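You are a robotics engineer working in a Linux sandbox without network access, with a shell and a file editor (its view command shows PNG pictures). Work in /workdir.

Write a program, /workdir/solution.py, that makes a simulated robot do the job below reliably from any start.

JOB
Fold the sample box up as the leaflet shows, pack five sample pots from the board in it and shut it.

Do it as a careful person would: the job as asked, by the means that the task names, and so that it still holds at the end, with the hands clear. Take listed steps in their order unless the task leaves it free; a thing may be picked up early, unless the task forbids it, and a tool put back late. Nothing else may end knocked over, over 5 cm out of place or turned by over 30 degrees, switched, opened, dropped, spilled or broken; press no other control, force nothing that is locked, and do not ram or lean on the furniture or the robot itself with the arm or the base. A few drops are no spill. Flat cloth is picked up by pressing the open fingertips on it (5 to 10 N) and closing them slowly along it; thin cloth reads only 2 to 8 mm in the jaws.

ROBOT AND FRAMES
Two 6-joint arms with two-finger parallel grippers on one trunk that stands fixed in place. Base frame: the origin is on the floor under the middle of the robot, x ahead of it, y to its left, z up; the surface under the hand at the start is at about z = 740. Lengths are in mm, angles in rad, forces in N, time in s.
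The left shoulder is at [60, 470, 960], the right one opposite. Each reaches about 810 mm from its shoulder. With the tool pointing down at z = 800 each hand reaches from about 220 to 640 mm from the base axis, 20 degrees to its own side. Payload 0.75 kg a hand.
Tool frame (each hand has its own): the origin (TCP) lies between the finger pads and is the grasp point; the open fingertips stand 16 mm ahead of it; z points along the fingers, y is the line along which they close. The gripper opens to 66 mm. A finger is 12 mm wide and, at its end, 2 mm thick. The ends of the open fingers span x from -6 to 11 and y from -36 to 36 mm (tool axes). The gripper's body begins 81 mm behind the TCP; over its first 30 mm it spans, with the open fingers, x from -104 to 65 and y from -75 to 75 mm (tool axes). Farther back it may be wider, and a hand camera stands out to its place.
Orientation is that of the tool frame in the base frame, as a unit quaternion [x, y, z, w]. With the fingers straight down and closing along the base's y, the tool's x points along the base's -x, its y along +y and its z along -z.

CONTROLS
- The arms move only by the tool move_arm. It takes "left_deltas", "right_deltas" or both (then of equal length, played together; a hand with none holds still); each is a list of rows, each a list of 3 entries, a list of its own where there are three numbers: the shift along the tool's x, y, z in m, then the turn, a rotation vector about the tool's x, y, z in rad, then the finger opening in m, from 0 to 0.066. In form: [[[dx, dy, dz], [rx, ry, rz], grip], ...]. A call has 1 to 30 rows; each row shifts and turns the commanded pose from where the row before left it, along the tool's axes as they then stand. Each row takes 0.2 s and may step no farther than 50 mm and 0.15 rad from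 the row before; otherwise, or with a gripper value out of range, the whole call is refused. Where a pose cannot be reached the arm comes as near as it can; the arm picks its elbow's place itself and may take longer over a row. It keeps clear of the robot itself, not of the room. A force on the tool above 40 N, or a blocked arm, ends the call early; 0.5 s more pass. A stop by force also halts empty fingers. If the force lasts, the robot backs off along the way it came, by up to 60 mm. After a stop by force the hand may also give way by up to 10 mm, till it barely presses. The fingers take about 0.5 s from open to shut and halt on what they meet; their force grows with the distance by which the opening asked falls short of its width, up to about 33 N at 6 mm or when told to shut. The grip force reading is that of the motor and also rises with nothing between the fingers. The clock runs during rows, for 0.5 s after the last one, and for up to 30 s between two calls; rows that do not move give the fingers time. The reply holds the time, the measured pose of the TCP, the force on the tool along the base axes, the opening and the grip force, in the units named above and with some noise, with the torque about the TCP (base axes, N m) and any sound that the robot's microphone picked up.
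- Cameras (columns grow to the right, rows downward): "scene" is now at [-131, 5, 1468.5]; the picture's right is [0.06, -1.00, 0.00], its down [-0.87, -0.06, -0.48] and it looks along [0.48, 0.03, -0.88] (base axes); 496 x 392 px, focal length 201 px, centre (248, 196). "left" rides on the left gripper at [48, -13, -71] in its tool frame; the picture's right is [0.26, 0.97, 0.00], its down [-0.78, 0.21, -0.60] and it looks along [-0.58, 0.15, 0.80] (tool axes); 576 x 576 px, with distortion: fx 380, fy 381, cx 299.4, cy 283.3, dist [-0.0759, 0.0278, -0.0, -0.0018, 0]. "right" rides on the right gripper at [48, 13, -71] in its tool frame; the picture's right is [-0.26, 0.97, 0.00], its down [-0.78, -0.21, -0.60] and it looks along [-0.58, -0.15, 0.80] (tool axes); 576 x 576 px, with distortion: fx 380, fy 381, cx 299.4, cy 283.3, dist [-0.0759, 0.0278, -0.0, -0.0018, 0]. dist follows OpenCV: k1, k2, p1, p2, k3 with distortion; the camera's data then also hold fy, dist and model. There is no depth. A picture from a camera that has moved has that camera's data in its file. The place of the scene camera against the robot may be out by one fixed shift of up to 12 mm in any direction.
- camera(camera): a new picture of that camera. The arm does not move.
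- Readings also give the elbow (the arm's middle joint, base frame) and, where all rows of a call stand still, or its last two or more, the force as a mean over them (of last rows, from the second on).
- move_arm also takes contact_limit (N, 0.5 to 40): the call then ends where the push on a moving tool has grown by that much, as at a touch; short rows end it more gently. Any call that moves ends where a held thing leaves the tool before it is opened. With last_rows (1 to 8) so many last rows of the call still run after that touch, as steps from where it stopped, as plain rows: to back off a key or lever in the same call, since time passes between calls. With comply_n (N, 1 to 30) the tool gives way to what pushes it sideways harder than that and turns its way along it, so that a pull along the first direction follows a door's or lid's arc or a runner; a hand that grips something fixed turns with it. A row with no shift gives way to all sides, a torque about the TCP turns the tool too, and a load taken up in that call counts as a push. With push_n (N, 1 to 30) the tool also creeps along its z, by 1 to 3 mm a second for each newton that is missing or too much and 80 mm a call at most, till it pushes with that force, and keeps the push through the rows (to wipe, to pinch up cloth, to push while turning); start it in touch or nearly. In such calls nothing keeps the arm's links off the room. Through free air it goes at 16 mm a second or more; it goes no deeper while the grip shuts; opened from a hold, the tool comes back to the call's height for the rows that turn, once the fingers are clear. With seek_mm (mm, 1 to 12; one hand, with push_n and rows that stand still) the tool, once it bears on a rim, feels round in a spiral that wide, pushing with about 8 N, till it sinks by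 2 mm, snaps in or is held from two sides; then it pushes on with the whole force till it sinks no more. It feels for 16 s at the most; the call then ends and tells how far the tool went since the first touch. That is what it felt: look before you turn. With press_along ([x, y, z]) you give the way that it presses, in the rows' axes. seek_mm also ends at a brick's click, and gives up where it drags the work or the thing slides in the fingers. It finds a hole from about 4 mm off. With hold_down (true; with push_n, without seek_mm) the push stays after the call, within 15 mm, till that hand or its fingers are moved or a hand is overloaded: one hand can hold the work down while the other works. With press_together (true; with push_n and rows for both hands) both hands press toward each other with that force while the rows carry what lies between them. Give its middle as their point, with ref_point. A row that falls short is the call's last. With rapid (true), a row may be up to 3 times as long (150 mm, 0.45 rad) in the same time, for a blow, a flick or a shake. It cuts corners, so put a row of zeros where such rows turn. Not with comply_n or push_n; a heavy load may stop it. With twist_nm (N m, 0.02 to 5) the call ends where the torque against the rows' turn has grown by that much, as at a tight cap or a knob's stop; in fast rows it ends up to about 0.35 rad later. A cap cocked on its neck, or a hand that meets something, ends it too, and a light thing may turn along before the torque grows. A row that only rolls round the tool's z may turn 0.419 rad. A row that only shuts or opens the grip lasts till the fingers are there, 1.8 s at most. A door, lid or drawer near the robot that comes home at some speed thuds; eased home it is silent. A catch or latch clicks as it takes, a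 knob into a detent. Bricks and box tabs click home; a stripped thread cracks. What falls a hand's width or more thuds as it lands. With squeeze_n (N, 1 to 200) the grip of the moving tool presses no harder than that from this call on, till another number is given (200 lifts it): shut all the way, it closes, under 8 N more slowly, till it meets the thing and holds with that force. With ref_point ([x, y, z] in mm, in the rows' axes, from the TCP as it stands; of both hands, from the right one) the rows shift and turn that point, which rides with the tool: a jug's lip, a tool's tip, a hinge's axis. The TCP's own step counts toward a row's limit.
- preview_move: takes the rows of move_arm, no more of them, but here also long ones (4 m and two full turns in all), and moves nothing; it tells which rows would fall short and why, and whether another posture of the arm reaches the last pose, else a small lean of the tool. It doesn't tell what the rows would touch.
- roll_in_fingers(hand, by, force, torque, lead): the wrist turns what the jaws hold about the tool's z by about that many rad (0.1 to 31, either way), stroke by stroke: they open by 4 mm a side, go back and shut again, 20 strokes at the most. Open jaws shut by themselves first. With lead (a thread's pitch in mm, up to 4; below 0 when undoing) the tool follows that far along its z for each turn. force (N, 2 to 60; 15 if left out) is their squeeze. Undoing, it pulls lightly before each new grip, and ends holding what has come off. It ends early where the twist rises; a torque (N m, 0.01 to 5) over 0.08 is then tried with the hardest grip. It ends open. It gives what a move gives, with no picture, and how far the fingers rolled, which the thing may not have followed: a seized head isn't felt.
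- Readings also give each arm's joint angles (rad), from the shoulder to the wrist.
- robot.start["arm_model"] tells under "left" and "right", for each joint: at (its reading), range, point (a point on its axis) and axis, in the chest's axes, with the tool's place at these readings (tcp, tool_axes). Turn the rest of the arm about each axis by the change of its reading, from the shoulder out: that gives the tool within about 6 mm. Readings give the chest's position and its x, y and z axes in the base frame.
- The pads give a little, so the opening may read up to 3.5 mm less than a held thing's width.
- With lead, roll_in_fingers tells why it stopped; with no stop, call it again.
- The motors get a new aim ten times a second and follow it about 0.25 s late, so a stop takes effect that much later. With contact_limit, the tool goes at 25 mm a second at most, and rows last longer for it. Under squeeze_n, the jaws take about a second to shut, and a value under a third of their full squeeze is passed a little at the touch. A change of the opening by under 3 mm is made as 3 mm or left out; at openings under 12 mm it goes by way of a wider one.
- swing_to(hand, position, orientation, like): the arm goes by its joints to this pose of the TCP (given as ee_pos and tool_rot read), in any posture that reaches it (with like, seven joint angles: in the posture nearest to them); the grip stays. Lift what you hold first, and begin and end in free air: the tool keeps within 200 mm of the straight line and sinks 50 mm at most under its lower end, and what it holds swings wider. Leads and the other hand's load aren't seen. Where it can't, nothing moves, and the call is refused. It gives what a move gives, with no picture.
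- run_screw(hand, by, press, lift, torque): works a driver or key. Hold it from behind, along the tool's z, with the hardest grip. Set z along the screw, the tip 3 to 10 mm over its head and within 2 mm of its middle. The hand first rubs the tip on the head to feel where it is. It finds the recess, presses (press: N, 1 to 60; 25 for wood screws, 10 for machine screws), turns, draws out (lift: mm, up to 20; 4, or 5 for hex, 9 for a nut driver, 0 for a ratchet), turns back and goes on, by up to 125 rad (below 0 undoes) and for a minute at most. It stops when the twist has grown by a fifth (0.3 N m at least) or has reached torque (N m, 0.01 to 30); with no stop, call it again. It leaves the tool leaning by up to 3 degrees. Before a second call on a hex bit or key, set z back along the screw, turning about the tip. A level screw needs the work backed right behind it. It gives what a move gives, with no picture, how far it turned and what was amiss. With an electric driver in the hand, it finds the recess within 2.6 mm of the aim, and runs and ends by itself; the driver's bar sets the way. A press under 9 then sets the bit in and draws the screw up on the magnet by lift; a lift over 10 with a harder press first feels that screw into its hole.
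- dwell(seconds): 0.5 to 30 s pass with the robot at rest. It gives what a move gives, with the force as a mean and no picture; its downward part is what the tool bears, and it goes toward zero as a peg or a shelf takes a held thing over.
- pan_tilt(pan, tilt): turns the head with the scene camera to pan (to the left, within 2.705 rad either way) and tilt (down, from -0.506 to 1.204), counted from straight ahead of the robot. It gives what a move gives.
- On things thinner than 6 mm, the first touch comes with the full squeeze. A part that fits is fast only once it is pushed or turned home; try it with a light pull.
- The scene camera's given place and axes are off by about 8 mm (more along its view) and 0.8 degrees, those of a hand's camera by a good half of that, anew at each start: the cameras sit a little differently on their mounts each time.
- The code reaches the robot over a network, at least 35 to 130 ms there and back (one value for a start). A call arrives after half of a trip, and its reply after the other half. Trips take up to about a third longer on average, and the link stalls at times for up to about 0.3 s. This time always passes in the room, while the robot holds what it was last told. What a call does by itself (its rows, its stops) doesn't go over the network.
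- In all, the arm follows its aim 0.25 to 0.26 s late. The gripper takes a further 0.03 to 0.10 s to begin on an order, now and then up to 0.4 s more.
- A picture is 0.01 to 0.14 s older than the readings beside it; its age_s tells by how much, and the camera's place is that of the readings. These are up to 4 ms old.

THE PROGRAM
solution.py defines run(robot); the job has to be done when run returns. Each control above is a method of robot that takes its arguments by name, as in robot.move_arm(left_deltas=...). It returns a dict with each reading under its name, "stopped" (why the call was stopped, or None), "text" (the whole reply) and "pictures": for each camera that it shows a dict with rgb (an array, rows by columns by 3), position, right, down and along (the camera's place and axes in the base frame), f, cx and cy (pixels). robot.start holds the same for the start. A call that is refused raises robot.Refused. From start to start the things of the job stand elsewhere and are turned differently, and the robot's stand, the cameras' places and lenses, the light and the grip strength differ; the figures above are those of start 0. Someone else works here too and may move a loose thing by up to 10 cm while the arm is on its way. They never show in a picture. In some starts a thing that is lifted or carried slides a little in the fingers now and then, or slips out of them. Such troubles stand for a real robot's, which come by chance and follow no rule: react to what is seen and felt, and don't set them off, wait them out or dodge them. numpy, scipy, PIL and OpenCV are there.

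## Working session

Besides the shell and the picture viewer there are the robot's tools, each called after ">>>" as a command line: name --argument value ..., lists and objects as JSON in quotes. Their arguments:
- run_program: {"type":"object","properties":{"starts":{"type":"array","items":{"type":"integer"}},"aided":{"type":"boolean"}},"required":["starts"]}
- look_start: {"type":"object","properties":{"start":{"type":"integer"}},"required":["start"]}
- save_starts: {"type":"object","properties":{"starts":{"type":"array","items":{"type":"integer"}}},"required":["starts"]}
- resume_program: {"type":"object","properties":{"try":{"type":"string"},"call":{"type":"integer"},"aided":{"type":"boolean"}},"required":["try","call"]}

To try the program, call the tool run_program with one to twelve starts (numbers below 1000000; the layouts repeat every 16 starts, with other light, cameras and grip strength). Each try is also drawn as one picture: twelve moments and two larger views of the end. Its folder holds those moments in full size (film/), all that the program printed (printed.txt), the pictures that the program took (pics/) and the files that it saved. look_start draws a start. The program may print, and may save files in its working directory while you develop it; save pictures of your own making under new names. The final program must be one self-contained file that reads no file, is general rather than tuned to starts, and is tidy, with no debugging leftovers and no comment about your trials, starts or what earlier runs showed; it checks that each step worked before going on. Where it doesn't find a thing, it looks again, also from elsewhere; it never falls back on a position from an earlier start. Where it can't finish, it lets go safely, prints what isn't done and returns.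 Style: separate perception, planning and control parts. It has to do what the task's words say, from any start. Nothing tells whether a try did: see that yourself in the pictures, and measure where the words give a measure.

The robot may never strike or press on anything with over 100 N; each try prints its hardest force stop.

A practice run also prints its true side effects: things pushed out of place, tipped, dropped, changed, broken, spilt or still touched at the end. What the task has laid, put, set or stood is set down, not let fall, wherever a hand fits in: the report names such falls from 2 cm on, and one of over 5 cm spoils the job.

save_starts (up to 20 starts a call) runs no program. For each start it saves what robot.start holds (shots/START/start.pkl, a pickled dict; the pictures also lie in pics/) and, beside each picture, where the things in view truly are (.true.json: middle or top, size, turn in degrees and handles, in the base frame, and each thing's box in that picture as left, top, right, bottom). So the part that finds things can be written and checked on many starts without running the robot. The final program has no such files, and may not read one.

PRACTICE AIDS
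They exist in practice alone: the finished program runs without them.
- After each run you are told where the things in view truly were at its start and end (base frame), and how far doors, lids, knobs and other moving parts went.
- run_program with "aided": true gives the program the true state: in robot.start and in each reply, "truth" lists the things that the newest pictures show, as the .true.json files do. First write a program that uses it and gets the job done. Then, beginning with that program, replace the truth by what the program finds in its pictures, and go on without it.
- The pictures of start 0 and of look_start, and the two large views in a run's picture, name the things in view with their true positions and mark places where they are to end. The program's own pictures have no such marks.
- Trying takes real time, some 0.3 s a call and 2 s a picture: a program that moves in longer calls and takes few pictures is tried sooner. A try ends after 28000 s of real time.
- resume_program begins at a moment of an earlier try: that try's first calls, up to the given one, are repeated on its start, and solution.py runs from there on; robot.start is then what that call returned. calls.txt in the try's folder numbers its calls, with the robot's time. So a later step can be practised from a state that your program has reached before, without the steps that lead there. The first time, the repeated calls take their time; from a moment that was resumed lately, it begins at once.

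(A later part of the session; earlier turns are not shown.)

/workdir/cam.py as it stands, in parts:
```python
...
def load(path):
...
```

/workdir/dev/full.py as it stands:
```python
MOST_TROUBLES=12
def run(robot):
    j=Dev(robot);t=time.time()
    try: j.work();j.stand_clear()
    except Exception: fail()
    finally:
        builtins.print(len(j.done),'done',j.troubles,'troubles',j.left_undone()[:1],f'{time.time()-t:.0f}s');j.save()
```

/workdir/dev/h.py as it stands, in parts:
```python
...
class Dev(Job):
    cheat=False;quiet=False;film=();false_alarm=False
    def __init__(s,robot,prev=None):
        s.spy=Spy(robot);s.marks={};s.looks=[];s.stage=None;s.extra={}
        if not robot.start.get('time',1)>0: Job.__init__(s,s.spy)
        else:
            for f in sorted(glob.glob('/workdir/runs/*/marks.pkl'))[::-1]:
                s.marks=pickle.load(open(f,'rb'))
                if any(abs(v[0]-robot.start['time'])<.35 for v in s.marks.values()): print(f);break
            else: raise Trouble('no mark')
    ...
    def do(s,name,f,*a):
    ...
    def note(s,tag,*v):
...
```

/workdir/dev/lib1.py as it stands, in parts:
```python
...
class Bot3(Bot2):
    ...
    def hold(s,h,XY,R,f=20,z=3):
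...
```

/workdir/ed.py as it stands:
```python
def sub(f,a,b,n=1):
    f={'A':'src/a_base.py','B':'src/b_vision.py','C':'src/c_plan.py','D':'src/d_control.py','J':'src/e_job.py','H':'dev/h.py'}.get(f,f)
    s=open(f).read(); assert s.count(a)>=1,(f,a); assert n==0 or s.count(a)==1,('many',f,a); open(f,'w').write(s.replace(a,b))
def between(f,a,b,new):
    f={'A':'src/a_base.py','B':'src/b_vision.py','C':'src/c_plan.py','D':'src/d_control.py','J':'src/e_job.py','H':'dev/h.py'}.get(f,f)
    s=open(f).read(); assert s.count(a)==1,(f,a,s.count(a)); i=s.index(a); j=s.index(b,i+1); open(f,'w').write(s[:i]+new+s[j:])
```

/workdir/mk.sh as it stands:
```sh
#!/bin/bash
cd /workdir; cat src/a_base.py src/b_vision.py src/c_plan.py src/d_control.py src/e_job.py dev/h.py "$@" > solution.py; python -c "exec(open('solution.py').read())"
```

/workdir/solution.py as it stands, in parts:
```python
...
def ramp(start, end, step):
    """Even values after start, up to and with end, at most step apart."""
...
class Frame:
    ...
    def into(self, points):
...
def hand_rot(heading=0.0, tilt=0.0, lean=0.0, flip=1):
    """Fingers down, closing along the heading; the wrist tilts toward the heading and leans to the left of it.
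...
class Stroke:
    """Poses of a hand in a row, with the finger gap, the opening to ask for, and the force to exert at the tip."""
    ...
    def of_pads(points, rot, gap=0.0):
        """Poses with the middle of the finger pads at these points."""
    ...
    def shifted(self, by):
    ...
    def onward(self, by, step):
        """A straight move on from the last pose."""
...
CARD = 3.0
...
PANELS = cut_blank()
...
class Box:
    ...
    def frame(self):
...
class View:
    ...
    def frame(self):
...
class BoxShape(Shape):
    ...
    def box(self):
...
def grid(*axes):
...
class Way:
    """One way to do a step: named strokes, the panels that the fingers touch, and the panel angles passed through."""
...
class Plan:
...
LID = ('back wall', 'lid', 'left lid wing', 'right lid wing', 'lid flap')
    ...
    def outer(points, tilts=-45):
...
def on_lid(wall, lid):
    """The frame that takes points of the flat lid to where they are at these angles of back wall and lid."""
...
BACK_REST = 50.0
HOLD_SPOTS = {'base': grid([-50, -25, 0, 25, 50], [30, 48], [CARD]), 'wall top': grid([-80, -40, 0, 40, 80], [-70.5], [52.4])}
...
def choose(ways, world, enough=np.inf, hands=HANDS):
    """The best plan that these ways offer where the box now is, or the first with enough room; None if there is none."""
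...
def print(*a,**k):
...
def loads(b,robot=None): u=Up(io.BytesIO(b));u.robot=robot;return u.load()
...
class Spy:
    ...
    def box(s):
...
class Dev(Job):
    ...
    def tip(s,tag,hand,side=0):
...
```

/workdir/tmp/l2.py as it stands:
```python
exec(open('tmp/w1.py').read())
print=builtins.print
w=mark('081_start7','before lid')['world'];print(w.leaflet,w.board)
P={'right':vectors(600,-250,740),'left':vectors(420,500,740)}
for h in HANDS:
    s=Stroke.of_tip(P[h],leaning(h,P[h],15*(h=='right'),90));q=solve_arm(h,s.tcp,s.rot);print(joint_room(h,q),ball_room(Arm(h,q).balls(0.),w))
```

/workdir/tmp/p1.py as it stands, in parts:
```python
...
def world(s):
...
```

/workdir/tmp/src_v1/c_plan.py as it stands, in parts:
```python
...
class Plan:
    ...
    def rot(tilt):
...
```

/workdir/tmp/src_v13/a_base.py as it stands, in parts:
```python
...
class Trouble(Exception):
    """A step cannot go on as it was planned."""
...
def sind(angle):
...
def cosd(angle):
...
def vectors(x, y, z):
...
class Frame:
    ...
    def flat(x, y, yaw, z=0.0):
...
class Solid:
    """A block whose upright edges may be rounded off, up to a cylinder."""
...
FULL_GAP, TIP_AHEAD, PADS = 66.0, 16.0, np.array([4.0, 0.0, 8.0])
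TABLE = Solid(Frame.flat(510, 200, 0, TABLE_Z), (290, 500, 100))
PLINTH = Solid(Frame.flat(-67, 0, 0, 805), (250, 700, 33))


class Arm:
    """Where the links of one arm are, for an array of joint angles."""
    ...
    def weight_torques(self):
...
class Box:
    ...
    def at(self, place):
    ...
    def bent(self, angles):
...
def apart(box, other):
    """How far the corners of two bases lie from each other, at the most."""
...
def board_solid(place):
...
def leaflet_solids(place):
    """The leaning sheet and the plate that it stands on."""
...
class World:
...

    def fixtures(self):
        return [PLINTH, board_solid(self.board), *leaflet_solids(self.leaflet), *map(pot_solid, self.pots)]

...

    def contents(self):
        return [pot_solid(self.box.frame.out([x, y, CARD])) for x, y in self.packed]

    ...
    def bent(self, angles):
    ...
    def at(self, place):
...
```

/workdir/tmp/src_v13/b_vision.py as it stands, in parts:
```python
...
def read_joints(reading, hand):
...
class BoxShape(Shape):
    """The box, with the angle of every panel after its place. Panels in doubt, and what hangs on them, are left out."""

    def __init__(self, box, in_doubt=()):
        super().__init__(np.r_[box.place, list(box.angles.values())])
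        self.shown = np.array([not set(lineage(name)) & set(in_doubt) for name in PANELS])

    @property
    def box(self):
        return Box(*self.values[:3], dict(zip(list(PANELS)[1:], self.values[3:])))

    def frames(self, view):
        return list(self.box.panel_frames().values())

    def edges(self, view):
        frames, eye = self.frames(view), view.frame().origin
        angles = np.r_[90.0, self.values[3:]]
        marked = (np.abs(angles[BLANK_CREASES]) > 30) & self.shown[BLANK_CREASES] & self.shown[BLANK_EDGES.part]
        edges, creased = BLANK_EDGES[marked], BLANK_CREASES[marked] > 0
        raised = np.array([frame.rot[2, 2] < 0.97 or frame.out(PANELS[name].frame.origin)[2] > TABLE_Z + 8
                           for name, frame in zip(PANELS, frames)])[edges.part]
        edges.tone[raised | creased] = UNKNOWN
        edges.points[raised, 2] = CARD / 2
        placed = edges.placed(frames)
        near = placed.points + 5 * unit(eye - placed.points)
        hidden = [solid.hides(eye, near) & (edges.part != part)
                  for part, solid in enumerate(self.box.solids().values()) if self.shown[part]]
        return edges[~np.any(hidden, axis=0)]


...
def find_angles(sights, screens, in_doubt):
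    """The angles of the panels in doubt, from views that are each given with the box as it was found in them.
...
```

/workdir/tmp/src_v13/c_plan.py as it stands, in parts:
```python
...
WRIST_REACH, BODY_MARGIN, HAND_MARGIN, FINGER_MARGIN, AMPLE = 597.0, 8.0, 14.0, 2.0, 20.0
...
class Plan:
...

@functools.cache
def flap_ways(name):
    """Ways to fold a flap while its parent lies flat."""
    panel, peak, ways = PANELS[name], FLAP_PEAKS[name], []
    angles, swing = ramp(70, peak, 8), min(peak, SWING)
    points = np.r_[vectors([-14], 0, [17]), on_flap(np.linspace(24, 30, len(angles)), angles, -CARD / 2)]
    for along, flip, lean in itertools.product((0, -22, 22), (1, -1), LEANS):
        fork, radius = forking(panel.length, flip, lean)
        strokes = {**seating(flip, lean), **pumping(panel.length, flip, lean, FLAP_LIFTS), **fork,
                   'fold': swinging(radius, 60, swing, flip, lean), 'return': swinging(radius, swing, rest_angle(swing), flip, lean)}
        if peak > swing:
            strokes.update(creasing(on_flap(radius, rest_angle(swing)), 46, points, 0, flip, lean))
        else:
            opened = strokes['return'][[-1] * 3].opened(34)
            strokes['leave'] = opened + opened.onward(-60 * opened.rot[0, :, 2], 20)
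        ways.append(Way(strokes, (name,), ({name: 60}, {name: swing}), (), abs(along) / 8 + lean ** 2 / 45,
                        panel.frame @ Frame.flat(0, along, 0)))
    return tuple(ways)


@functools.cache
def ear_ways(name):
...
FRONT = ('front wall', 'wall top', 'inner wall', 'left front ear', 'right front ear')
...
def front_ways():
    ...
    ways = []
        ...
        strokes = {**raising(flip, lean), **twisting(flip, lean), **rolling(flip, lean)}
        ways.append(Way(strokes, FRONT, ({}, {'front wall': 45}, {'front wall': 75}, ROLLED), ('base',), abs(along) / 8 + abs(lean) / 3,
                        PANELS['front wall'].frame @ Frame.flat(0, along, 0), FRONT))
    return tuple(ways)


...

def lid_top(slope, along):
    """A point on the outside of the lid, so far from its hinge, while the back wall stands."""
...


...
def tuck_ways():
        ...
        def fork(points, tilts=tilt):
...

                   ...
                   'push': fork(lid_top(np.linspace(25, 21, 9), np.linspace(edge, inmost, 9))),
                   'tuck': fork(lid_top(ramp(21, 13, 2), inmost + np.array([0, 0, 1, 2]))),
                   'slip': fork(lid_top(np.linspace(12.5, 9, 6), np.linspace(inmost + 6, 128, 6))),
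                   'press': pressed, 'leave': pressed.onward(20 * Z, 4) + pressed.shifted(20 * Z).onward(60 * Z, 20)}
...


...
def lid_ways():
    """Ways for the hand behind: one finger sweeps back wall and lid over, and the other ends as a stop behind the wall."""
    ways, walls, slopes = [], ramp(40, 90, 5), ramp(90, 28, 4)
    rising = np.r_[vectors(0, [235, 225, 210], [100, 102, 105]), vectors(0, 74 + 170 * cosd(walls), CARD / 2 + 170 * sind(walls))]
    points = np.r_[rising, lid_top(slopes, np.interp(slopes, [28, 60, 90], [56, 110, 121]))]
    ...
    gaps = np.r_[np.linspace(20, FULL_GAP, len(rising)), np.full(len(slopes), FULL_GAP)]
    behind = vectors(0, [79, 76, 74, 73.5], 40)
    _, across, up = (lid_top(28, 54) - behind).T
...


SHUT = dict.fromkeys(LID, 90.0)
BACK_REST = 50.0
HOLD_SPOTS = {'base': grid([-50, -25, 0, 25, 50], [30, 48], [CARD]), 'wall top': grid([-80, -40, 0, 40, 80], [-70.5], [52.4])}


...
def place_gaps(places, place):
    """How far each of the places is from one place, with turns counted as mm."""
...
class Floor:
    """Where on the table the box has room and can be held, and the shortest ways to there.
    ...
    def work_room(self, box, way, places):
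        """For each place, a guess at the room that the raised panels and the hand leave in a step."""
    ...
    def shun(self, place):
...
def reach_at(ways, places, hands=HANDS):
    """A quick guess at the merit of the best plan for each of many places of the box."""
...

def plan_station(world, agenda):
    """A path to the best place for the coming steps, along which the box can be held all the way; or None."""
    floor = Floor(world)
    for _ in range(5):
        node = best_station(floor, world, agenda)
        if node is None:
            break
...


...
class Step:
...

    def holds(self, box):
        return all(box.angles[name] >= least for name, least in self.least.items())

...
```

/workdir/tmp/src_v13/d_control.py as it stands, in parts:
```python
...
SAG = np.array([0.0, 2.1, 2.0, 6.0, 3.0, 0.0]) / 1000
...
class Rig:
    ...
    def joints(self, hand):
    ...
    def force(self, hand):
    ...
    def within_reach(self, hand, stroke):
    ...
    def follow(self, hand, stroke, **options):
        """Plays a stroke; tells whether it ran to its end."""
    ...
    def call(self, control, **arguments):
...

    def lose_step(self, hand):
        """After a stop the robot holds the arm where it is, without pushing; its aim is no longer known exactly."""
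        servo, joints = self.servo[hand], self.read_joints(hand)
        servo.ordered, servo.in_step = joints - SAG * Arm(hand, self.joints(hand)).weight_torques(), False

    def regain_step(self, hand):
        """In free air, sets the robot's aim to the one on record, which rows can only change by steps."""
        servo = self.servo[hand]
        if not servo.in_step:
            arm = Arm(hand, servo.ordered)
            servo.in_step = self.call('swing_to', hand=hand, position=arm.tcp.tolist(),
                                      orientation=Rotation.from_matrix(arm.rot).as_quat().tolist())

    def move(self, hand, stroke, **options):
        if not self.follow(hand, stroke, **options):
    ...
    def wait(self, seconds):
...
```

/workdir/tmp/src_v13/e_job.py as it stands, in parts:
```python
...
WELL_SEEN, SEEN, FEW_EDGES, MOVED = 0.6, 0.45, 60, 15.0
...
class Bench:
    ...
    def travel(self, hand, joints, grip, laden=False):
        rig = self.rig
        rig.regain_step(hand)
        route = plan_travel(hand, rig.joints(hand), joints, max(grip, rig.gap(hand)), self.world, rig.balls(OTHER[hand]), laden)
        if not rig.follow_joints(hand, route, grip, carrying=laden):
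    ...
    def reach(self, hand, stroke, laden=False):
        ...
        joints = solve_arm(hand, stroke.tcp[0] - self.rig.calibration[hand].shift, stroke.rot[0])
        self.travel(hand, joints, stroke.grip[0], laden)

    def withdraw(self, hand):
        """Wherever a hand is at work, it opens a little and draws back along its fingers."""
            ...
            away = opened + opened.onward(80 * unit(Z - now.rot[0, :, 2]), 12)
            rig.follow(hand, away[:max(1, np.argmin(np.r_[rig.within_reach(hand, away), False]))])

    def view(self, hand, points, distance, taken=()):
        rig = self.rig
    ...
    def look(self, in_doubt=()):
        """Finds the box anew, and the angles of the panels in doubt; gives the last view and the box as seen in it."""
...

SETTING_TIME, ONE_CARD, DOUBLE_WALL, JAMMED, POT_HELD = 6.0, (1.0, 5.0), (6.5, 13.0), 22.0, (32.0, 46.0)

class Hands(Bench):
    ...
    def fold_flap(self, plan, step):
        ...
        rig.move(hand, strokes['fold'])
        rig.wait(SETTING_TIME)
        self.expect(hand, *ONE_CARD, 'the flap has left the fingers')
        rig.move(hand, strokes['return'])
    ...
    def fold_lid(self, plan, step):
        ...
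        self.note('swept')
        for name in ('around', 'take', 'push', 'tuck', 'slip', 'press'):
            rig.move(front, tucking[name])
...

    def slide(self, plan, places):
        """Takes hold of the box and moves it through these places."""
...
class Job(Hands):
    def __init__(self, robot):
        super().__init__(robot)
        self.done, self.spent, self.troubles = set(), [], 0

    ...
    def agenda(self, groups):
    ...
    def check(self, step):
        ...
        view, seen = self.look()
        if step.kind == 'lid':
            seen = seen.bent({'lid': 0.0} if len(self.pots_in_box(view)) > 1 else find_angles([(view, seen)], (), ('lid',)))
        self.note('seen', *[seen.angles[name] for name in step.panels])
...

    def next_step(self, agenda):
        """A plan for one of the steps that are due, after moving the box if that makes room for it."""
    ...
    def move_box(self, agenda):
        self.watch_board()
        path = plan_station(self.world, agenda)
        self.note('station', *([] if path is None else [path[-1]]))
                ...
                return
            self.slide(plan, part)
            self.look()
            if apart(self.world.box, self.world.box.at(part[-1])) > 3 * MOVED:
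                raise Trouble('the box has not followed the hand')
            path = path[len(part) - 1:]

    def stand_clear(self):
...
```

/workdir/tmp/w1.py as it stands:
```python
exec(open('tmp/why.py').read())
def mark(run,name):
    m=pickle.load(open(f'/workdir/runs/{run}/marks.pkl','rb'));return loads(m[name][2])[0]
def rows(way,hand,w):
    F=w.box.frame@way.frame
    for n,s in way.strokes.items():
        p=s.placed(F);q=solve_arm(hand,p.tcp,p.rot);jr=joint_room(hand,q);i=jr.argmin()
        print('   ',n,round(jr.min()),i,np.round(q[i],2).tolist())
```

```bash
cd /workdir; cat > tmp/m5.py <<'E'
import sys,builtins,glob
exec(open('solution.py').read())
np.set_printoptions(precision=0)
def bw(peak):
    def holding(side, flip, angles, leans):
        pivots = [on_lid(min(angle, 90), max(angle - 90, 0)).out([side * PANELS['lid'].outline[0, 0], 210, 30]) for angle in angles]
        return Stroke.of_pads(np.array(pivots), hand_rot(180, 0, leans, flip))
    ways, angles = [], np.r_[0, ramp(0, peak, 4)]
    for side, flip, leans in itertools.product((1, -1), (1, -1), ((0, 40), (20, 46), (-20, 40))):
        rise = holding(side, flip, angles, np.interp(angles, [0,102], leans))
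        sink = rise[::-1][:int((angles > BACK_REST).sum())]
        opened = sink[[-1] * 3].opened(34)
        strokes = {'descend': rise[[0] * 4].opened(40).shifted(np.outer([-70, -45, -20, 0], rise.rot[0, :, 2])),
                   'hold': rise[[0] * 4], 'rise': rise[1:], 'sink': sink,
                   'leave': opened + opened.onward(-60 * opened.rot[0, :, 2], 20)}
        ways.append(Way(strokes, (), ({}, {'back wall': 45}, {'back wall': min(peak,90), 'lid': max(peak-90,0)}), ('base',), abs(leans[0]) / 10, leading=LID))
    return ways
for d in sorted(glob.glob('runs/107_start*')):
    M=pickle.load(open(d+'/marks.pkl','rb'))
    if 'before back wall' not in M: continue
    st,T=loads(M['before back wall'][2]);w=st['world']
    out=[]
    HOLD_SPOTS['base']=grid([-60,-40,-20,0,20,40,60],[-22,-8,6,20,34],[CARD])
    for peak in (72,84,92,102):
        p=choose(bw(peak),w)
        out.append('none' if not p else f'{p.hand[0]} {p.merit:.0f} {w.box.frame.into(p.hold.tip[0])[:2]} l{np.degrees(np.arccos(-p.hold.rot[0,2,2])):.0f}')
    builtins.print(d[-7:],w.box.place,out)
E
python tmp/m5.py
```

```text
start17 [ 339.  105. -392.] ['l 20 [ 60. -22.] l15', 'l 19 [ 40. -22.] l15', 'l 17 [0. 6.] l28', 'l 14 [40. -8.] l15']
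start19 [ 359.  131. -379.] ['l 14 [-60.  -8.] l28', 'l 14 [-60.  -8.] l28', 'l 13 [-40.  -8.] l28', 'l 5 [-60.   6.] l28']
start21 [392. 109.   1.] ['l 18 [-20.   6.] l28', 'l 6 [-0. -8.] l28', 'l 6 [20. -8.] l28', 'none']
start22 [ 326.  150. -357.] ['l 10 [-40.   6.] l28', 'l 10 [-40.   6.] l28', 'l 5 [-40.  -8.] l28', 'l 1 [-0. -8.] l28']
start23 [ 374.  147. -381.] ['none', 'none', 'none', 'none']
start26 [323.  94. -34.] ['l 20 [-20.  -8.] l15', 'l 20 [20. -8.] l15', 'l 20 [40. -8.] l15', 'l 20 [40. -8.] l15']
start27 [ 302.  160. -363.] ['l 7 [-0. -8.] l28', 'l 7 [-0. -8.] l28', 'l 7 [-0. -8.] l28', 'l 7 [-20.   6.] l28']
start28 [397. 240.  27.] ['none', 'none', 'none', 'none']
start30 [ 377.  111. -397.] ['l 14 [60. -8.] l28', 'l 14 [60. -8.] l28', 'l 15 [20.  6.] l28', 'l 15 [20.  6.] l28']
start31 [349. 128. -32.] ['l 15 [60. -8.] l28', 'l 15 [60. -8.] l28', 'l 14 [40. -8.] l28', 'l 13 [20.  6.] l28']
```

```bash
cd /workdir; grep -n "fixtures()\|\.ways\b\|in_step\|regain_step\|held_on" src/*.py dev/h.py tmp/p3.py | cut -c1-170
```

```text
src/a_base.py:465:        return self.fixtures()[1:] + self.contents()
src/c_plan.py:22:    for solid in world.fixtures():
src/c_plan.py:51:            solids = [TABLE, *world.fixtures(), *world.box.solids().values()]
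src/c_plan.py:108:    held_on: tuple = ()
src/c_plan.py:458:    return np.concatenate([spots for name, spots in HOLD_SPOTS.items() if name in way.held_on])
src/c_plan.py:474:        spare[left] = np.minimum(spare[left], room_between(balls, others) if stage is None else ball_room(balls, world.bent(stage), way.held_on))
src/c_plan.py:483:    return min(solid.distance(rim).min() for solid in world.fixtures()) - BODY_MARGIN if len(rim) else np.inf
src/c_plan.py:510:        if way.held_on and spare >= 0:
src/c_plan.py:549:        layers = [np.min([solid.distance(vectors(*cells.T, TABLE_Z + height)) for solid in world.fixtures()], axis=0)
src/c_plan.py:650:        if ways[0].held_on:
src/c_plan.py:674:        guesses.append(np.minimum(reach_at(step.ways, places), floor.work_room(box, step.ways[0], places)))
src/c_plan.py:685:                plan = choose(step.ways, there, AMPLE - 5)
src/c_plan.py:823:    solids = [*world.fixtures()[2:], *world.box.solids().values()]
src/d_control.py:20:    in_step: bool = False
src/d_control.py:137:        servo.ordered, servo.in_step = joints - SAG * Arm(hand, self.joints(hand)).weight_torques(), False
src/d_control.py:139:    def regain_step(self, hand):
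src/d_control.py:142:        if not servo.in_step:
src/d_control.py:144:            servo.in_step = self.call('swing_to', hand=hand, position=arm.tcp.tolist(),
src/e_job.py:26:        rig.regain_step(hand)
src/e_job.py:63:            rig.regain_step(hand)
src/e_job.py:90:                if match_view(view, blank, self.world.fixtures()) > WELL_SEEN:
src/e_job.py:543:            plans = [(choose([way for way in step.ways if way not in self.spent] or step.ways, self.world, AMPLE - 5)
src/e_job.py:544:                      or choose(step.ways, self.world), step) for step in agenda[0]]
tmp/p3.py:5:        plans=[(choose(st.ways,w,AMPLE-5),st) for st in todo[0]]
```

```bash
cd /workdir; cat tmp/p3.py; cat dev/l2.py; grep -n "before front wall\|before lid\|before back" runs/107_start{27,30,21,31}/out.txt | cut -c1-100
```

```text
exec(open('tmp/p1.py').read().split("if __name__")[0])
def simulate(s,verbose=True):
    w=world(s);todo=[list(g) for g in FOLDING+CLOSING];out=[];t0=time.time();moved=False
    while todo:
        plans=[(choose(st.ways,w,AMPLE-5),st) for st in todo[0]]
        ok=[(p,st) for p,st in plans if p and (p.merit>=GOOD_ROOM or moved)]
        if ok:
            p,st=max(ok,key=lambda e:e[0].merit);w=w.bent(st.result);todo[0].remove(st);moved=False
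            out.append(f"{''.join(x[0] for x in st.name.split()).upper()}{p.hand[0]}{p.merit:.0f}")
            if not todo[0]: todo.pop(0)
            continue
        if moved: out.append('STUCK');break
        path=plan_station(w,todo);moved=True
        if path is None: out.append('NOSTATION '+todo[0][0].name);break
        legs=''
        while len(path)>1:
            p,part=plan_slide(w,path)
            if not p: legs+='X';break
            legs+=p.hand[0];w=w.at(part[-1]);path=path[len(part)-1:]
        out.append(f"->({w.box.x:.0f},{w.box.y:.0f},{wrap(w.box.yaw):.0f}){legs}")
    print(s,' '.join(out),f'{time.time()-t0:.0f}s',flush=True)
if __name__=='__main__':
    for s in eval(sys.argv[1]): simulate(s)
MOST_TROUBLES=2
def run(robot):
    j=Dev(robot);j.troubles=0
    try: j.fold(CLOSING);j.stand_clear()
    except Exception: fail()
    finally: j.save()
runs/107_start27/out.txt:100:== before front wall call 262 t 658 453,111,-139 RS:85
runs/107_start27/out.txt:120:== before front wall' call 318 t 803 448,120,-139 LS:88
runs/107_start27/out.txt:144:== before front wall'' call 379 t 957 457,111,-138 
runs/107_start27/out.txt:157:== before front wall''' call 411 t 1050 453,106,-137 
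runs/107_start27/out.txt:191:== before lid flap call 502 t 1330 574,59,67 
runs/107_start27/out.txt:223:== before back wall call 589 t 1568 298,165,-3 
runs/107_start27/out.txt:295:== before lid call 738 t 1893 315,137,-3 
runs/107_start30/out.txt:111:== before front wall call 289 t 736 348,169,116 
runs/107_start30/out.txt:155:== before lid flap call 399 t 1049 512,255,52 
runs/107_start30/out.txt:170:== before back wall call 437 t 1153 377,108,-37 
runs/107_start30/out.txt:241:== before lid call 575 t 1471 377,111,19 
runs/107_start30/out.txt:262:== before lid' call 618 t 1580 375,106,19 
runs/107_start30/out.txt:278:== before lid'' call 651 t 1722 384,100,21 
runs/107_start30/out.txt:294:== before lid''' call 679 t 1788 393,97,20 
runs/107_start30/out.txt:310:== before lid'''' call 709 t 1894 401,93,19 
runs/107_start21/out.txt:98:== before front wall call 251 t 655 443,102,-149 LS:86
runs/107_start21/out.txt:149:== before lid flap call 390 t 1038 600,172,75 
runs/107_start21/out.txt:157:== before lid flap' call 407 t 1073 600,172,75 
runs/107_start21/out.txt:169:== before lid flap'' call 438 t 1152 393,110,1 
runs/107_start21/out.txt:180:== before back wall call 462 t 1213 395,109,1 
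runs/107_start21/out.txt:262:== before lid call 625 t 1566 386,107,1 
runs/107_start21/out.txt:275:== before lid' call 648 t 1627 394,106,1 
runs/107_start21/out.txt:291:== before lid'' call 688 t 1788 392,110,0 
runs/107_start21/out.txt:315:== before lid''' call 742 t 1955 372,123,-34 
runs/107_start21/out.txt:329:== before lid'''' call 770 t 2027 382,125,-35 
runs/107_start21/out.txt:341:== before lid''''' call 792 t 2113 382,125,-35 
runs/107_start21/out.txt:353:== before lid'''''' call 814 t 2170 382,125,-35 
runs/107_start21/out.txt:364:== before lid''''''' call 836 t 2227 382,125,-35 
runs/107_start31/out.txt:102:== before front wall call 272 t 719 335,219,151 LS:86
runs/107_start31/out.txt:143:== before lid flap call 370 t 983 516,424,127 
runs/107_start31/out.txt:182:== before back wall call 469 t 1231 355,129,-32 
runs/107_start31/out.txt:265:== before lid call 631 t 1590 362,123,-31 
runs/107_start31/out.txt:278:== before lid' call 654 t 1651 366,128,-31 
runs/107_start31/out.txt:286:== before lid'' call 666 t 1712 366,128,-31 
runs/107_start31/out.txt:294:== before lid''' call 678 t 1745 366,128,-31 
runs/107_start31/out.txt:302:== before lid'''' call 690 t 1777 366,128,-31 
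runs/107_start31/out.txt:310:== before lid''''' call 702 t 1810 366,128,-31 
runs/107_start31/out.txt:318:== before lid'''''' call 714 t 1842 366,128,-31 
runs/107_start31/out.txt:326:== before lid''''''' call 726 t 1875 366,128,-31 
runs/107_start31/out.txt:334:== before lid'''''''' call 738 t 1907 366,128,-31 
runs/107_start31/out.txt:342:== before lid''''''''' call 750 t 1940 366,128,-31 
```

```bash
cd /workdir; cat > tmp/e.py <<'E'
from ed import *
# robot's column
sub('A',"PLINTH = Solid(Frame.flat(-67, 0, 0, 805), (250, 700, 33))\n","PLINTH = Solid(Frame.flat(-67, 0, 0, 805), (250, 700, 33))\nCOLUMN = Solid(Frame.flat(0, 0, 0, 400), (110, 110, 400), 30)\n")
between('A',"    def fixtures(self):","    def contents",'''    def things(self):
        return [board_solid(self.board), *leaflet_solids(self.leaflet), *map(pot_solid, self.pots)]

    def fixtures(self):
        return [PLINTH, COLUMN, *self.things()]

    def screens(self):
        """The things that may hide a part of the box."""
        return self.things() + self.contents()

''')
sub('C',"[*world.fixtures()[2:], *world.box","[*world.things()[1:], *world.box")
# aim of the robot
sub('D',"    in_step: bool = False\n","")
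between('D',"    def lose_step(self, hand):","    def move(",'''    def lose_step(self, hand):
        """After a stop the robot holds the arm where it is, without pushing; its aim is no longer known exactly."""
        self.servo[hand].ordered = self.read_joints(hand) - SAG * Arm(hand, self.joints(hand)).weight_torques()

    def regain_step(self, hand):
        """In free air, sets the robot's aim to the one on record, which rows can only change by steps."""
        arm = Arm(hand, self.servo[hand].ordered)
        with contextlib.suppress(Trouble):
            self.call('swing_to', hand=hand, position=arm.tcp.tolist(), orientation=Rotation.from_matrix(arm.rot).as_quat().tolist(),
                      like=list(self.reading[hand + '_joint angles']))

''')
sub('J',"""        rig = self.rig
        rig.regain_step(hand)
        route =""","""        rig = self.rig
        route =""")
sub('J',"""        self.travel(hand, joints, stroke.grip[0], laden)
""","""        self.travel(hand, joints, stroke.grip[0], laden)
        self.rig.regain_step(hand)
""")
sub('J',"""            rig.follow(hand, away[:max(1, np.argmin(np.r_[rig.within_reach(hand, away), False]))])
""","""            rig.follow(hand, away[:max(1, np.argmin(np.r_[rig.within_reach(hand, away), False]))])
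        rig.regain_step(hand)
""")
# back wall
between('C',"@functools.cache\ndef back_ways():","def lid_top",'''@functools.cache
def back_ways(wall, lid):
    """Ways to raise the back wall from these angles by a wing of the lid, which swivels between the fingertips.

    The base tips up less readily when it is held down on its floor than on the top of the front wall."""
    ways, walls = [], np.r_[wall, ramp(wall, max(BACK_PEAK - lid, wall + 8), 4)]
    stages = [{'back wall': min(angle, 90), 'lid': lid + max(angle - 90, 0)} for angle in walls]
    for (held_on, cost), side, flip, leans in itertools.product(((('middle of base',), 0), (FRONT[:3], 14)), (1, -1), (1, -1),
                                                                ((0, 38), (20, 44), (-20, 38))):
        pivots = np.array([on_lid(*stage.values()).out([side * PANELS['lid'].outline[0, 0], 210, 30]) for stage in stages])
        rise = Stroke.of_pads(pivots, hand_rot(180, 0, np.interp(walls + lid, [0, BACK_PEAK], leans), flip))
        sink = rise[::-1][:int((walls > walls[-1] / 2).sum())]
        opened = sink[[-1] * 3].opened(34)
        strokes = {'descend': rise[[0] * 4].opened(40).shifted(np.outer([-70, -45, -20, 0], rise.rot[0, :, 2])),
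                   'hold': rise[[0] * 4], 'rise': rise[1:], 'sink': sink,
                   'leave': opened + opened.onward(-60 * opened.rot[0, :, 2], 20)}
        ways.append(Way(strokes, (), (stages[0], stages[len(stages) // 2], stages[-1]), held_on, cost + abs(leans[0]) / 10, leading=LID))
    return tuple(ways)


''')
sub('C',"""BACK_REST = 50.0
HOLD_SPOTS = {'base': grid([-50, -25, 0, 25, 50], [30, 48], [CARD]), 'wall top': grid([-80, -40, 0, 40, 80], [-70.5], [52.4])}
""","""BACK_PEAK = 96.0
HOLD_SPOTS = {'rear of base': grid([-50, -25, 0, 25, 50], [30, 48], [CARD]),
              'middle of base': grid([-60, -40, -20, 0, 20, 40, 60], [-22, -8, 6, 20], [CARD]),
              'wall top': grid([-80, -40, 0, 40, 80], [-70.5], [52.4])}
""")
sub('C',"ROLLED), ('base',), abs","ROLLED), ('rear of base',), abs")
between('C',"    @property\n    def ways(self):","    def holds",'''    def ways(self, box):
        for_panel = {'flap': flap_ways, 'ear': ear_ways, 'wall': wall_ways}
        if self.kind in for_panel:
            return for_panel[self.kind](self.panels[0])
        if self.kind == 'back':
            return back_ways(*(4 * round(box.angles[name] / 4) for name in self.panels))
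        return {'front': front_ways, 'lid': lid_ways}[self.kind]()

''')
sub('C',"reach_at(step.ways, places), floor.work_room(box, step.ways[0], places)","reach_at(step.ways(box), places), floor.work_room(box, step.ways(box)[0], places)")
sub('C',"plan = choose(step.ways, there,","plan = choose(step.ways(there.box), there,")
sub('J',"""            plans = [(choose([way for way in step.ways if way not in self.spent] or step.ways, self.world, AMPLE - 5)
                      or choose(step.ways, self.world), step) for step in agenda[0]]
""","""            plans = [(self.fresh_plan(step.ways(self.world.box)), step) for step in agenda[0]]
""")
sub('J',"""    def next_step(self, agenda):""",'''    def fresh_plan(self, ways):
        """A way that has failed is taken again only if no other will do."""
        return choose([way for way in ways if way not in self.spent] or ways, self.world, AMPLE - 5) or choose(ways, self.world)

    def next_step(self, agenda):''')
sub('J',"""        if step.kind == 'lid':
            seen =""","""        if step.kind == 'back':
            angles = find_angles([(view, seen)], self.world.screens(), step.panels)
            seen, self.world = seen.bent(angles), self.world.bent(angles)
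        if step.kind == 'lid':
            seen =""")
# lid
sub('C',"'tuck': fork(lid_top(ramp(21, 13, 2), inmost + np.array([0, 0, 1, 2]))),","'tuck': fork(lid_top(ramp(21, 11, 2), inmost + np.array([0, 0, 1, 2, 3]))),")
sub('C',"np.linspace(12.5, 9, 6), np.linspace(inmost + 6, 128, 6)","np.linspace(11, 9, 6), np.linspace(inmost + 6, 128, 6)")
between('C',"    ways, walls, slopes = [], ramp(40, 90, 5), ramp(90, 28, 4)","    behind = vectors(0, [79",'''    ways, walls = [], ramp(40, 90, 5)
    rising = np.r_[vectors(0, [235, 225, 210], [100, 102, 105]), vectors(0, 74 + 170 * cosd(walls), CARD / 2 + 170 * sind(walls))]
    sliding, bending = ramp(rising[-1], (0, 75.5, 87), 14), ramp((0, 75.5, 87), (0, 33, 85), 5)
    points = np.r_[rising, sliding, bending]
    tilts = np.r_[np.full(len(rising), 20), np.linspace(20, 42, len(sliding) + 1)[1:], np.full(len(bending), 42)]
    gaps = np.r_[np.linspace(20, FULL_GAP, len(rising)), np.full(len(sliding) + len(bending), FULL_GAP)]
''')
sub('C','''one finger sweeps back wall and lid over, and the other ends as a stop behind the wall."""''','''one finger sweeps back wall and lid over, and the other ends as a stop behind the wall.

    The lid is bent from low down, so that the wall stands before the wings come down on the ears."""''')
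between('J',"        for name in ('around', 'take', 'push'","        rig.wait(SETTING_TIME)\n        rig.move(front, tucking['leave'])",'''        rig.move(front, tucking['around'] + tucking['take'])
        self.tuck(front, tucking)
''')
sub('J',"    def slide(self, plan, places):",'''    def tuck(self, hand, strokes):
        """Pushes the flap in and the lid down. A flap that is felt to land on the wall is pushed farther in."""
        rig, inward = self.rig, self.world.box.frame.rot[:, 1]
        for farther in (0, 5, 8):
            rig.move(hand, (strokes['push'] + strokes['tuck']).shifted(farther * inward))
            self.note('tuck', rig.force(hand) @ self.world.box.frame.rot)
            if rig.force(hand)[2] < LID_BLOCKED:
                rig.move(hand, strokes['slip'] + strokes['press'])
                self.note('press', rig.force(hand) @ self.world.box.frame.rot)
                if rig.force(hand)[2] < 1.5 * LID_BLOCKED:
                    return
            rig.move(hand, strokes['slip'][-1] + strokes['take'][[-1] * 4])
        raise Trouble('the flap does not go in behind the front wall')

    def slide(self, plan, places):''')
sub('J',"SETTING_TIME, ONE_CARD, DOUBLE_WALL, JAMMED, POT_HELD = 6.0, (1.0, 5.0), (6.5, 13.0), 22.0, (32.0, 46.0)",
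"SETTING_TIME, LID_BLOCKED = 6.0, 7.5\nONE_CARD, DOUBLE_WALL, JAMMED, POT_HELD = (1.0, 6.0), (6.5, 17.0), 22.0, (32.0, 46.0)")
# snags
sub('C',"def plan_station(world, agenda):","def plan_station(world, agenda, snags=()):")
sub('C',"""    floor = Floor(world)
    for _ in range(5):""","""    floor = Floor(world)
    for snag in snags:
        floor.shun(snag)
    for _ in range(5):""")
sub('J',"self.done, self.spent, self.troubles = set(), [], 0","self.done, self.spent, self.snags, self.troubles = set(), [], [], 0")
sub('J',"plan_station(self.world, agenda)","plan_station(self.world, agenda, self.snags)")
sub('J',"""            self.slide(plan, part)
            self.look()
            if apart(self.world.box, self.world.box.at(part[-1])) > 3 * MOVED:
                raise Trouble('the box has not followed the hand')
""","""            self.slide(plan, part)
            self.look()
            if apart(self.world.box, self.world.box.at(part[-1])) > 3 * MOVED:
                self.snags.append(part[np.argmin(place_gaps(part, self.world.box.place)):][:4][-1])
                raise Trouble('the box has not followed the hand')
""")
sub('H',"cheat=False;","snags=[];cheat=False;")
sub('tmp/p3.py',"st.ways,","st.ways(w.box),")
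E
python -c "exec(open('tmp/e.py').read())"; ./mk.sh dev/full.py; (python tmp/p3.py "range(0,8)" > tmp/p3a.txt &  python tmp/p3.py "range(8,16)" > tmp/p3b.txt; wait); cat tmp/p3a.txt tmp/p3b.txt | sed -E 's/([LR][SFB][EU]?[lr]-?[0-9]+ |[LR]SU[lr]-?[0-9]+ )//g'
```

```text
0 ->(295,260,-19)l ->(400,155,46)l ->(340,215,161)l FWl7 ->(505,260,51)l RLWl20 LLWl10 ->(370,125,-34)l BWl14 Ll20 15s
1 ->(363,214,-98)l ->(423,184,-133)l ->(408,139,-138)l FWl-0 ->(618,94,67)ll LLWl17 RLWl14 ->(348,94,-33)l BWl20 Ll17 14s
2 ->(490,114,-129)l ->(310,114,-119)l ->(310,189,171)ll FWl8 LLWr10 ->(340,-36,11)lr RLWl20 ->(385,-6,-24)r BWl20 ->(385,-6,11)l Ll13 20s
3 ->(431,166,-138)l ->(461,106,-133)l FWl-4 ->(611,271,92)l RLWl20 LLWl19 ->(371,136,17)l BWl11 Ll11 10s
4 ->(284,176,-4)l ->(404,176,61)l ->(374,191,146)l FWl9 LLWr12 ->(314,146,-9)l RLWl9 BWl9 Ll15 11s
5 ->(376,251,82)l ->(451,86,-148)l FWl-3 ->(601,191,82)ll RLWl20 LLWl17 ->(361,116,-33)l BWl14 ->(346,116,12)l Ll19 18s
6 ->(400,340,-65)l NOSTATION front wall 3s
7 NOSTATION front wall 2s
8 ->(288,245,-63)l ->(438,215,-118)l ->(318,230,167)l FWl2 ->(513,215,42)l RLWl15 LLWl14 ->(378,110,-33)l BWl15 Ll15 13s
9 ->(308,274,-68)l ->(428,184,-133)l ->(473,109,-138)l FWl-6 ->(608,229,87)l RLWl20 LLWl17 ->(338,139,-28)l BWl14 Ll15 14s
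10 ->(290,277,-29)l ->(410,157,-119)lrl ->(320,217,166)l FWl9 ->(530,37,36)ll LLWl19 ->(380,202,21)l RLWl17 ->(350,127,-34)l BWl15 Ll20 16s
11 ->(381,128,-80)l ->(411,173,-140)lll ->(486,113,-145)l ->(456,113,-140)l FWl2 ->(321,413,-175)l LLWl17 ->(336,233,-140)l RLWl13 ->(351,53,-5)l BWl15 ->(471,53,10)l Ll20 23s
12 ->(471,294,-137)l ->(321,219,168)l FWl7 ->(561,204,38)l LLWl20 RLWl17 ->(351,129,-32)l BWl14 Ll20 13s
13 ->(358,256,-96)l ->(358,226,-86)l ->(463,136,-111)l NOSTATION front wall 16s
14 ->(398,170,-113)l NOSTATION front wall 5s
15 ->(381,261,-86)l ->(321,216,164)l FWl10 ->(516,306,54)l RLWl17 LLWl14 ->(336,141,-31)l BWl13 Ll20 13s
```

```bash
cd /workdir; sed -i 's/COLUMN = Solid(Frame.flat(0, 0, 0, 400), (110, 110, 400), 30)/COLUMN = Solid(Frame.flat(0, 0, 0, 400), (85, 85, 400), 85)/' src/a_base.py; ./mk.sh dev/full.py; (python tmp/p3.py "(1,2,3,5,6,7)" > tmp/p3a.txt &  python tmp/p3.py "(9,11,13,14)" > tmp/p3b.txt; wait); cat tmp/p3a.txt tmp/p3b.txt | sed -E 's/([LR][SFB][EU]?[lr]-?[0-9]+ |[LR]SU[lr]-?[0-9]+ )//g'; cat tmp/p5.py | head -30; cat tmp/p1.py | head -20
```

```text
1 ->(363,214,-98)l ->(423,184,-133)l ->(333,214,147)l FWl7 ->(588,79,67)l RLWl20 LLWl17 ->(348,79,-38)l BWl20 Ll20 15s
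2 ->(490,114,-129)l ->(310,114,-119)l ->(310,189,171)ll FWl8 LLWr10 ->(340,-36,11)lr RLWl20 ->(385,-6,-24)r BWl20 ->(385,-6,11)l Ll13 20s
3 ->(431,166,-138)l ->(461,106,-133)l FWl-4 ->(611,271,92)l RLWl20 LLWl19 ->(371,136,17)l BWl11 Ll11 11s
5 ->(376,251,82)l ->(451,86,-148)l FWl-3 ->(601,191,82)ll RLWl20 LLWl17 ->(361,116,-33)l BWl14 ->(346,116,12)l Ll19 18s
6 ->(400,340,-65)l ->(325,235,140)l FWl-6 ->(505,535,140)l LLWl17 RLWl11 ->(370,145,20)l BWl10 ->(325,145,5)l Ll15 12s
7 ->(359,187,119)l FWl1 ->(509,442,129)l LLWl17 RLWl14 ->(314,172,-66)l BWl10 ->(314,142,4)l Ll17 13s
9 ->(308,274,-68)l ->(428,184,-133)l ->(473,109,-138)l FWl-6 ->(608,229,87)l RLWl20 LLWl17 ->(338,139,-28)l BWl14 Ll15 16s
11 ->(381,128,-80)l ->(411,173,-140)lll ->(486,113,-145)l ->(456,113,-140)l FWl2 ->(321,413,-175)l LLWl17 ->(336,233,-140)l RLWl13 ->(351,53,-5)l BWl15 ->(471,53,10)l Ll20 22s
13 ->(358,256,-96)l ->(358,226,-86)l ->(463,136,-111)l NOSTATION front wall 16s
14 ->(398,170,-113)l ->(338,200,117)l FWl-0 ->(638,170,77)l LLWl17 RLWl8 ->(398,110,-38)l BWl13 ->(398,95,2)l Ll15 16s
exec(open("tmp/p3.py").read().rsplit("if __name__",1)[0])
s=int(sys.argv[1]);w=world(s)
ang={n:85. for n in PANELS if 'ear' in n or 'side' in n}
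w=w.bent(ang).at(eval(sys.argv[2]))
fl=Floor(w);ways=front_ways()
g=reach_at(ways,fl.places);wr=fl.work_room(w.box,ways[0],fl.places)
ok=np.flatnonzero((g>0)&(fl.room>0))
print(len(ok),'reachable',np.isfinite(fl.lengths[ok]).sum(),'work',(wr[ok]>0).sum())
ok=ok[np.argsort(-np.minimum(g,fl.room)[ok])];seen=[]
for i in ok:
    p=fl.places[i]
    if seen and place_gaps(np.array(seen),p).min()<40: continue
    seen.append(p);pl=choose(ways,w.at(p))
    print(np.r_[p[:2],wrap(p[2])].round(),'guess',round(g[i]),'work',round(wr[i]),'room',round(fl.room[i]),'grip',round(fl.grip[i]),'len',fl.lengths[i].round(),'->',pl and (pl.hand,round(pl.merit),pl.way.cost))
    if len(seen)>30: break
import sys,time,pickle,glob,os;sys.path.insert(0,".")
exec("".join(open(f).read() for f in sorted(glob.glob("src/*.py"))+["dev/h.py"]));LOUD=True
np.set_printoptions(precision=1,suppress=True,linewidth=220)
LAY={0:((409,206,-19),(406,-205,165),(708,427,-76)),1:((315,136,-98),(330,-199,145),(676,545,-96)),2:((295,114,-119),(416,-249,178),(566,495,-96)),3:((341,211,-88),(363,-107,33),(662,630,-77)),4:((350,170,-4),(315,-234,143),(640,505,-81)),5:((301,221,27),(315,-125,27),(699,527,-90)),6:((370,232,-65),(452,-57,191),(797,637,-88)),7:((404,277,-96),(434,-72,242),(731,660,-104)),8:((294,197,-63),(433,-136,-59),(639,567,-77)),9:((344,172,-68),(388,-141,200),(719,583,-94)),10:((326,103,-29),(395,-186,-57),(667,433,-78)),11:((327,128,-80),(329,-161,64),(562,531,-85)),12:((336,204,-102),(472,-112,147),(714,558,-84)),13:((304,292,-96),(328,-103,153),(552,618,-98)),14:((338,290,-123),(374,-125,-82),(632,615,-95)),15:((381,261,-51),(479,-145,147),(760,600,-85))}
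def world(s):
    b,bo,lf=LAY[s];F=on_table(bo)
    return World(Box(*b),np.array(bo,float),np.array(lf,float),[F.out([x,y,9]) for x,y in ((-40,-85),(-40,0),(-40,85),(40,43),(40,-43))])
if __name__=='__main__':
  t=time.time();flap_ways('left side');print(time.time()-t)
  for s in LAY:
    w=world(s);t=time.time();o=[]
    for n in ('left side','right side'):
        p=choose(flap_ways(n),w);o.append(p and (p.hand,round(p.merit),p.way.cost))
    print(s,o,round(time.time()-t,2))
```

```bash
cd /workdir; wc -l src/*.py dev/*.py; ls runs | tail -15
```

```text
   494 src/a_base.py
   521 src/b_vision.py
   843 src/c_plan.py
   176 src/d_control.py
   600 src/e_job.py
    56 dev/ab.py
    30 dev/collect.py
    28 dev/e1.py
     9 dev/e10.py
    24 dev/e2.py
    20 dev/e3.py
    26 dev/e4.py
    22 dev/e5.py
    15 dev/e6.py
    19 dev/e7.py
    17 dev/e8.py
    19 dev/e9.py
     7 dev/full.py
   106 dev/h.py
    20 dev/l1.py
     6 dev/l2.py
   131 dev/lib0.py
   110 dev/lib1.py
    18 dev/x1.py
     8 dev/x10.py
    22 dev/x11.py
     8 dev/x12.py
    45 dev/x13.py
    38 dev/x14.py
    38 dev/x15.py
    36 dev/x2.py
     6 dev/x3.py
    29 dev/x4.py
    17 dev/x5.py
    14 dev/x6.py
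    25 dev/x7.py
    36 dev/x8.py
    34 dev/x9.py
  3673 total
106_start4
106_start6
106_start8
107_start17
107_start18
107_start19
107_start21
107_start22
107_start23
107_start26
107_start27
107_start28
107_start29
107_start30
107_start31
```

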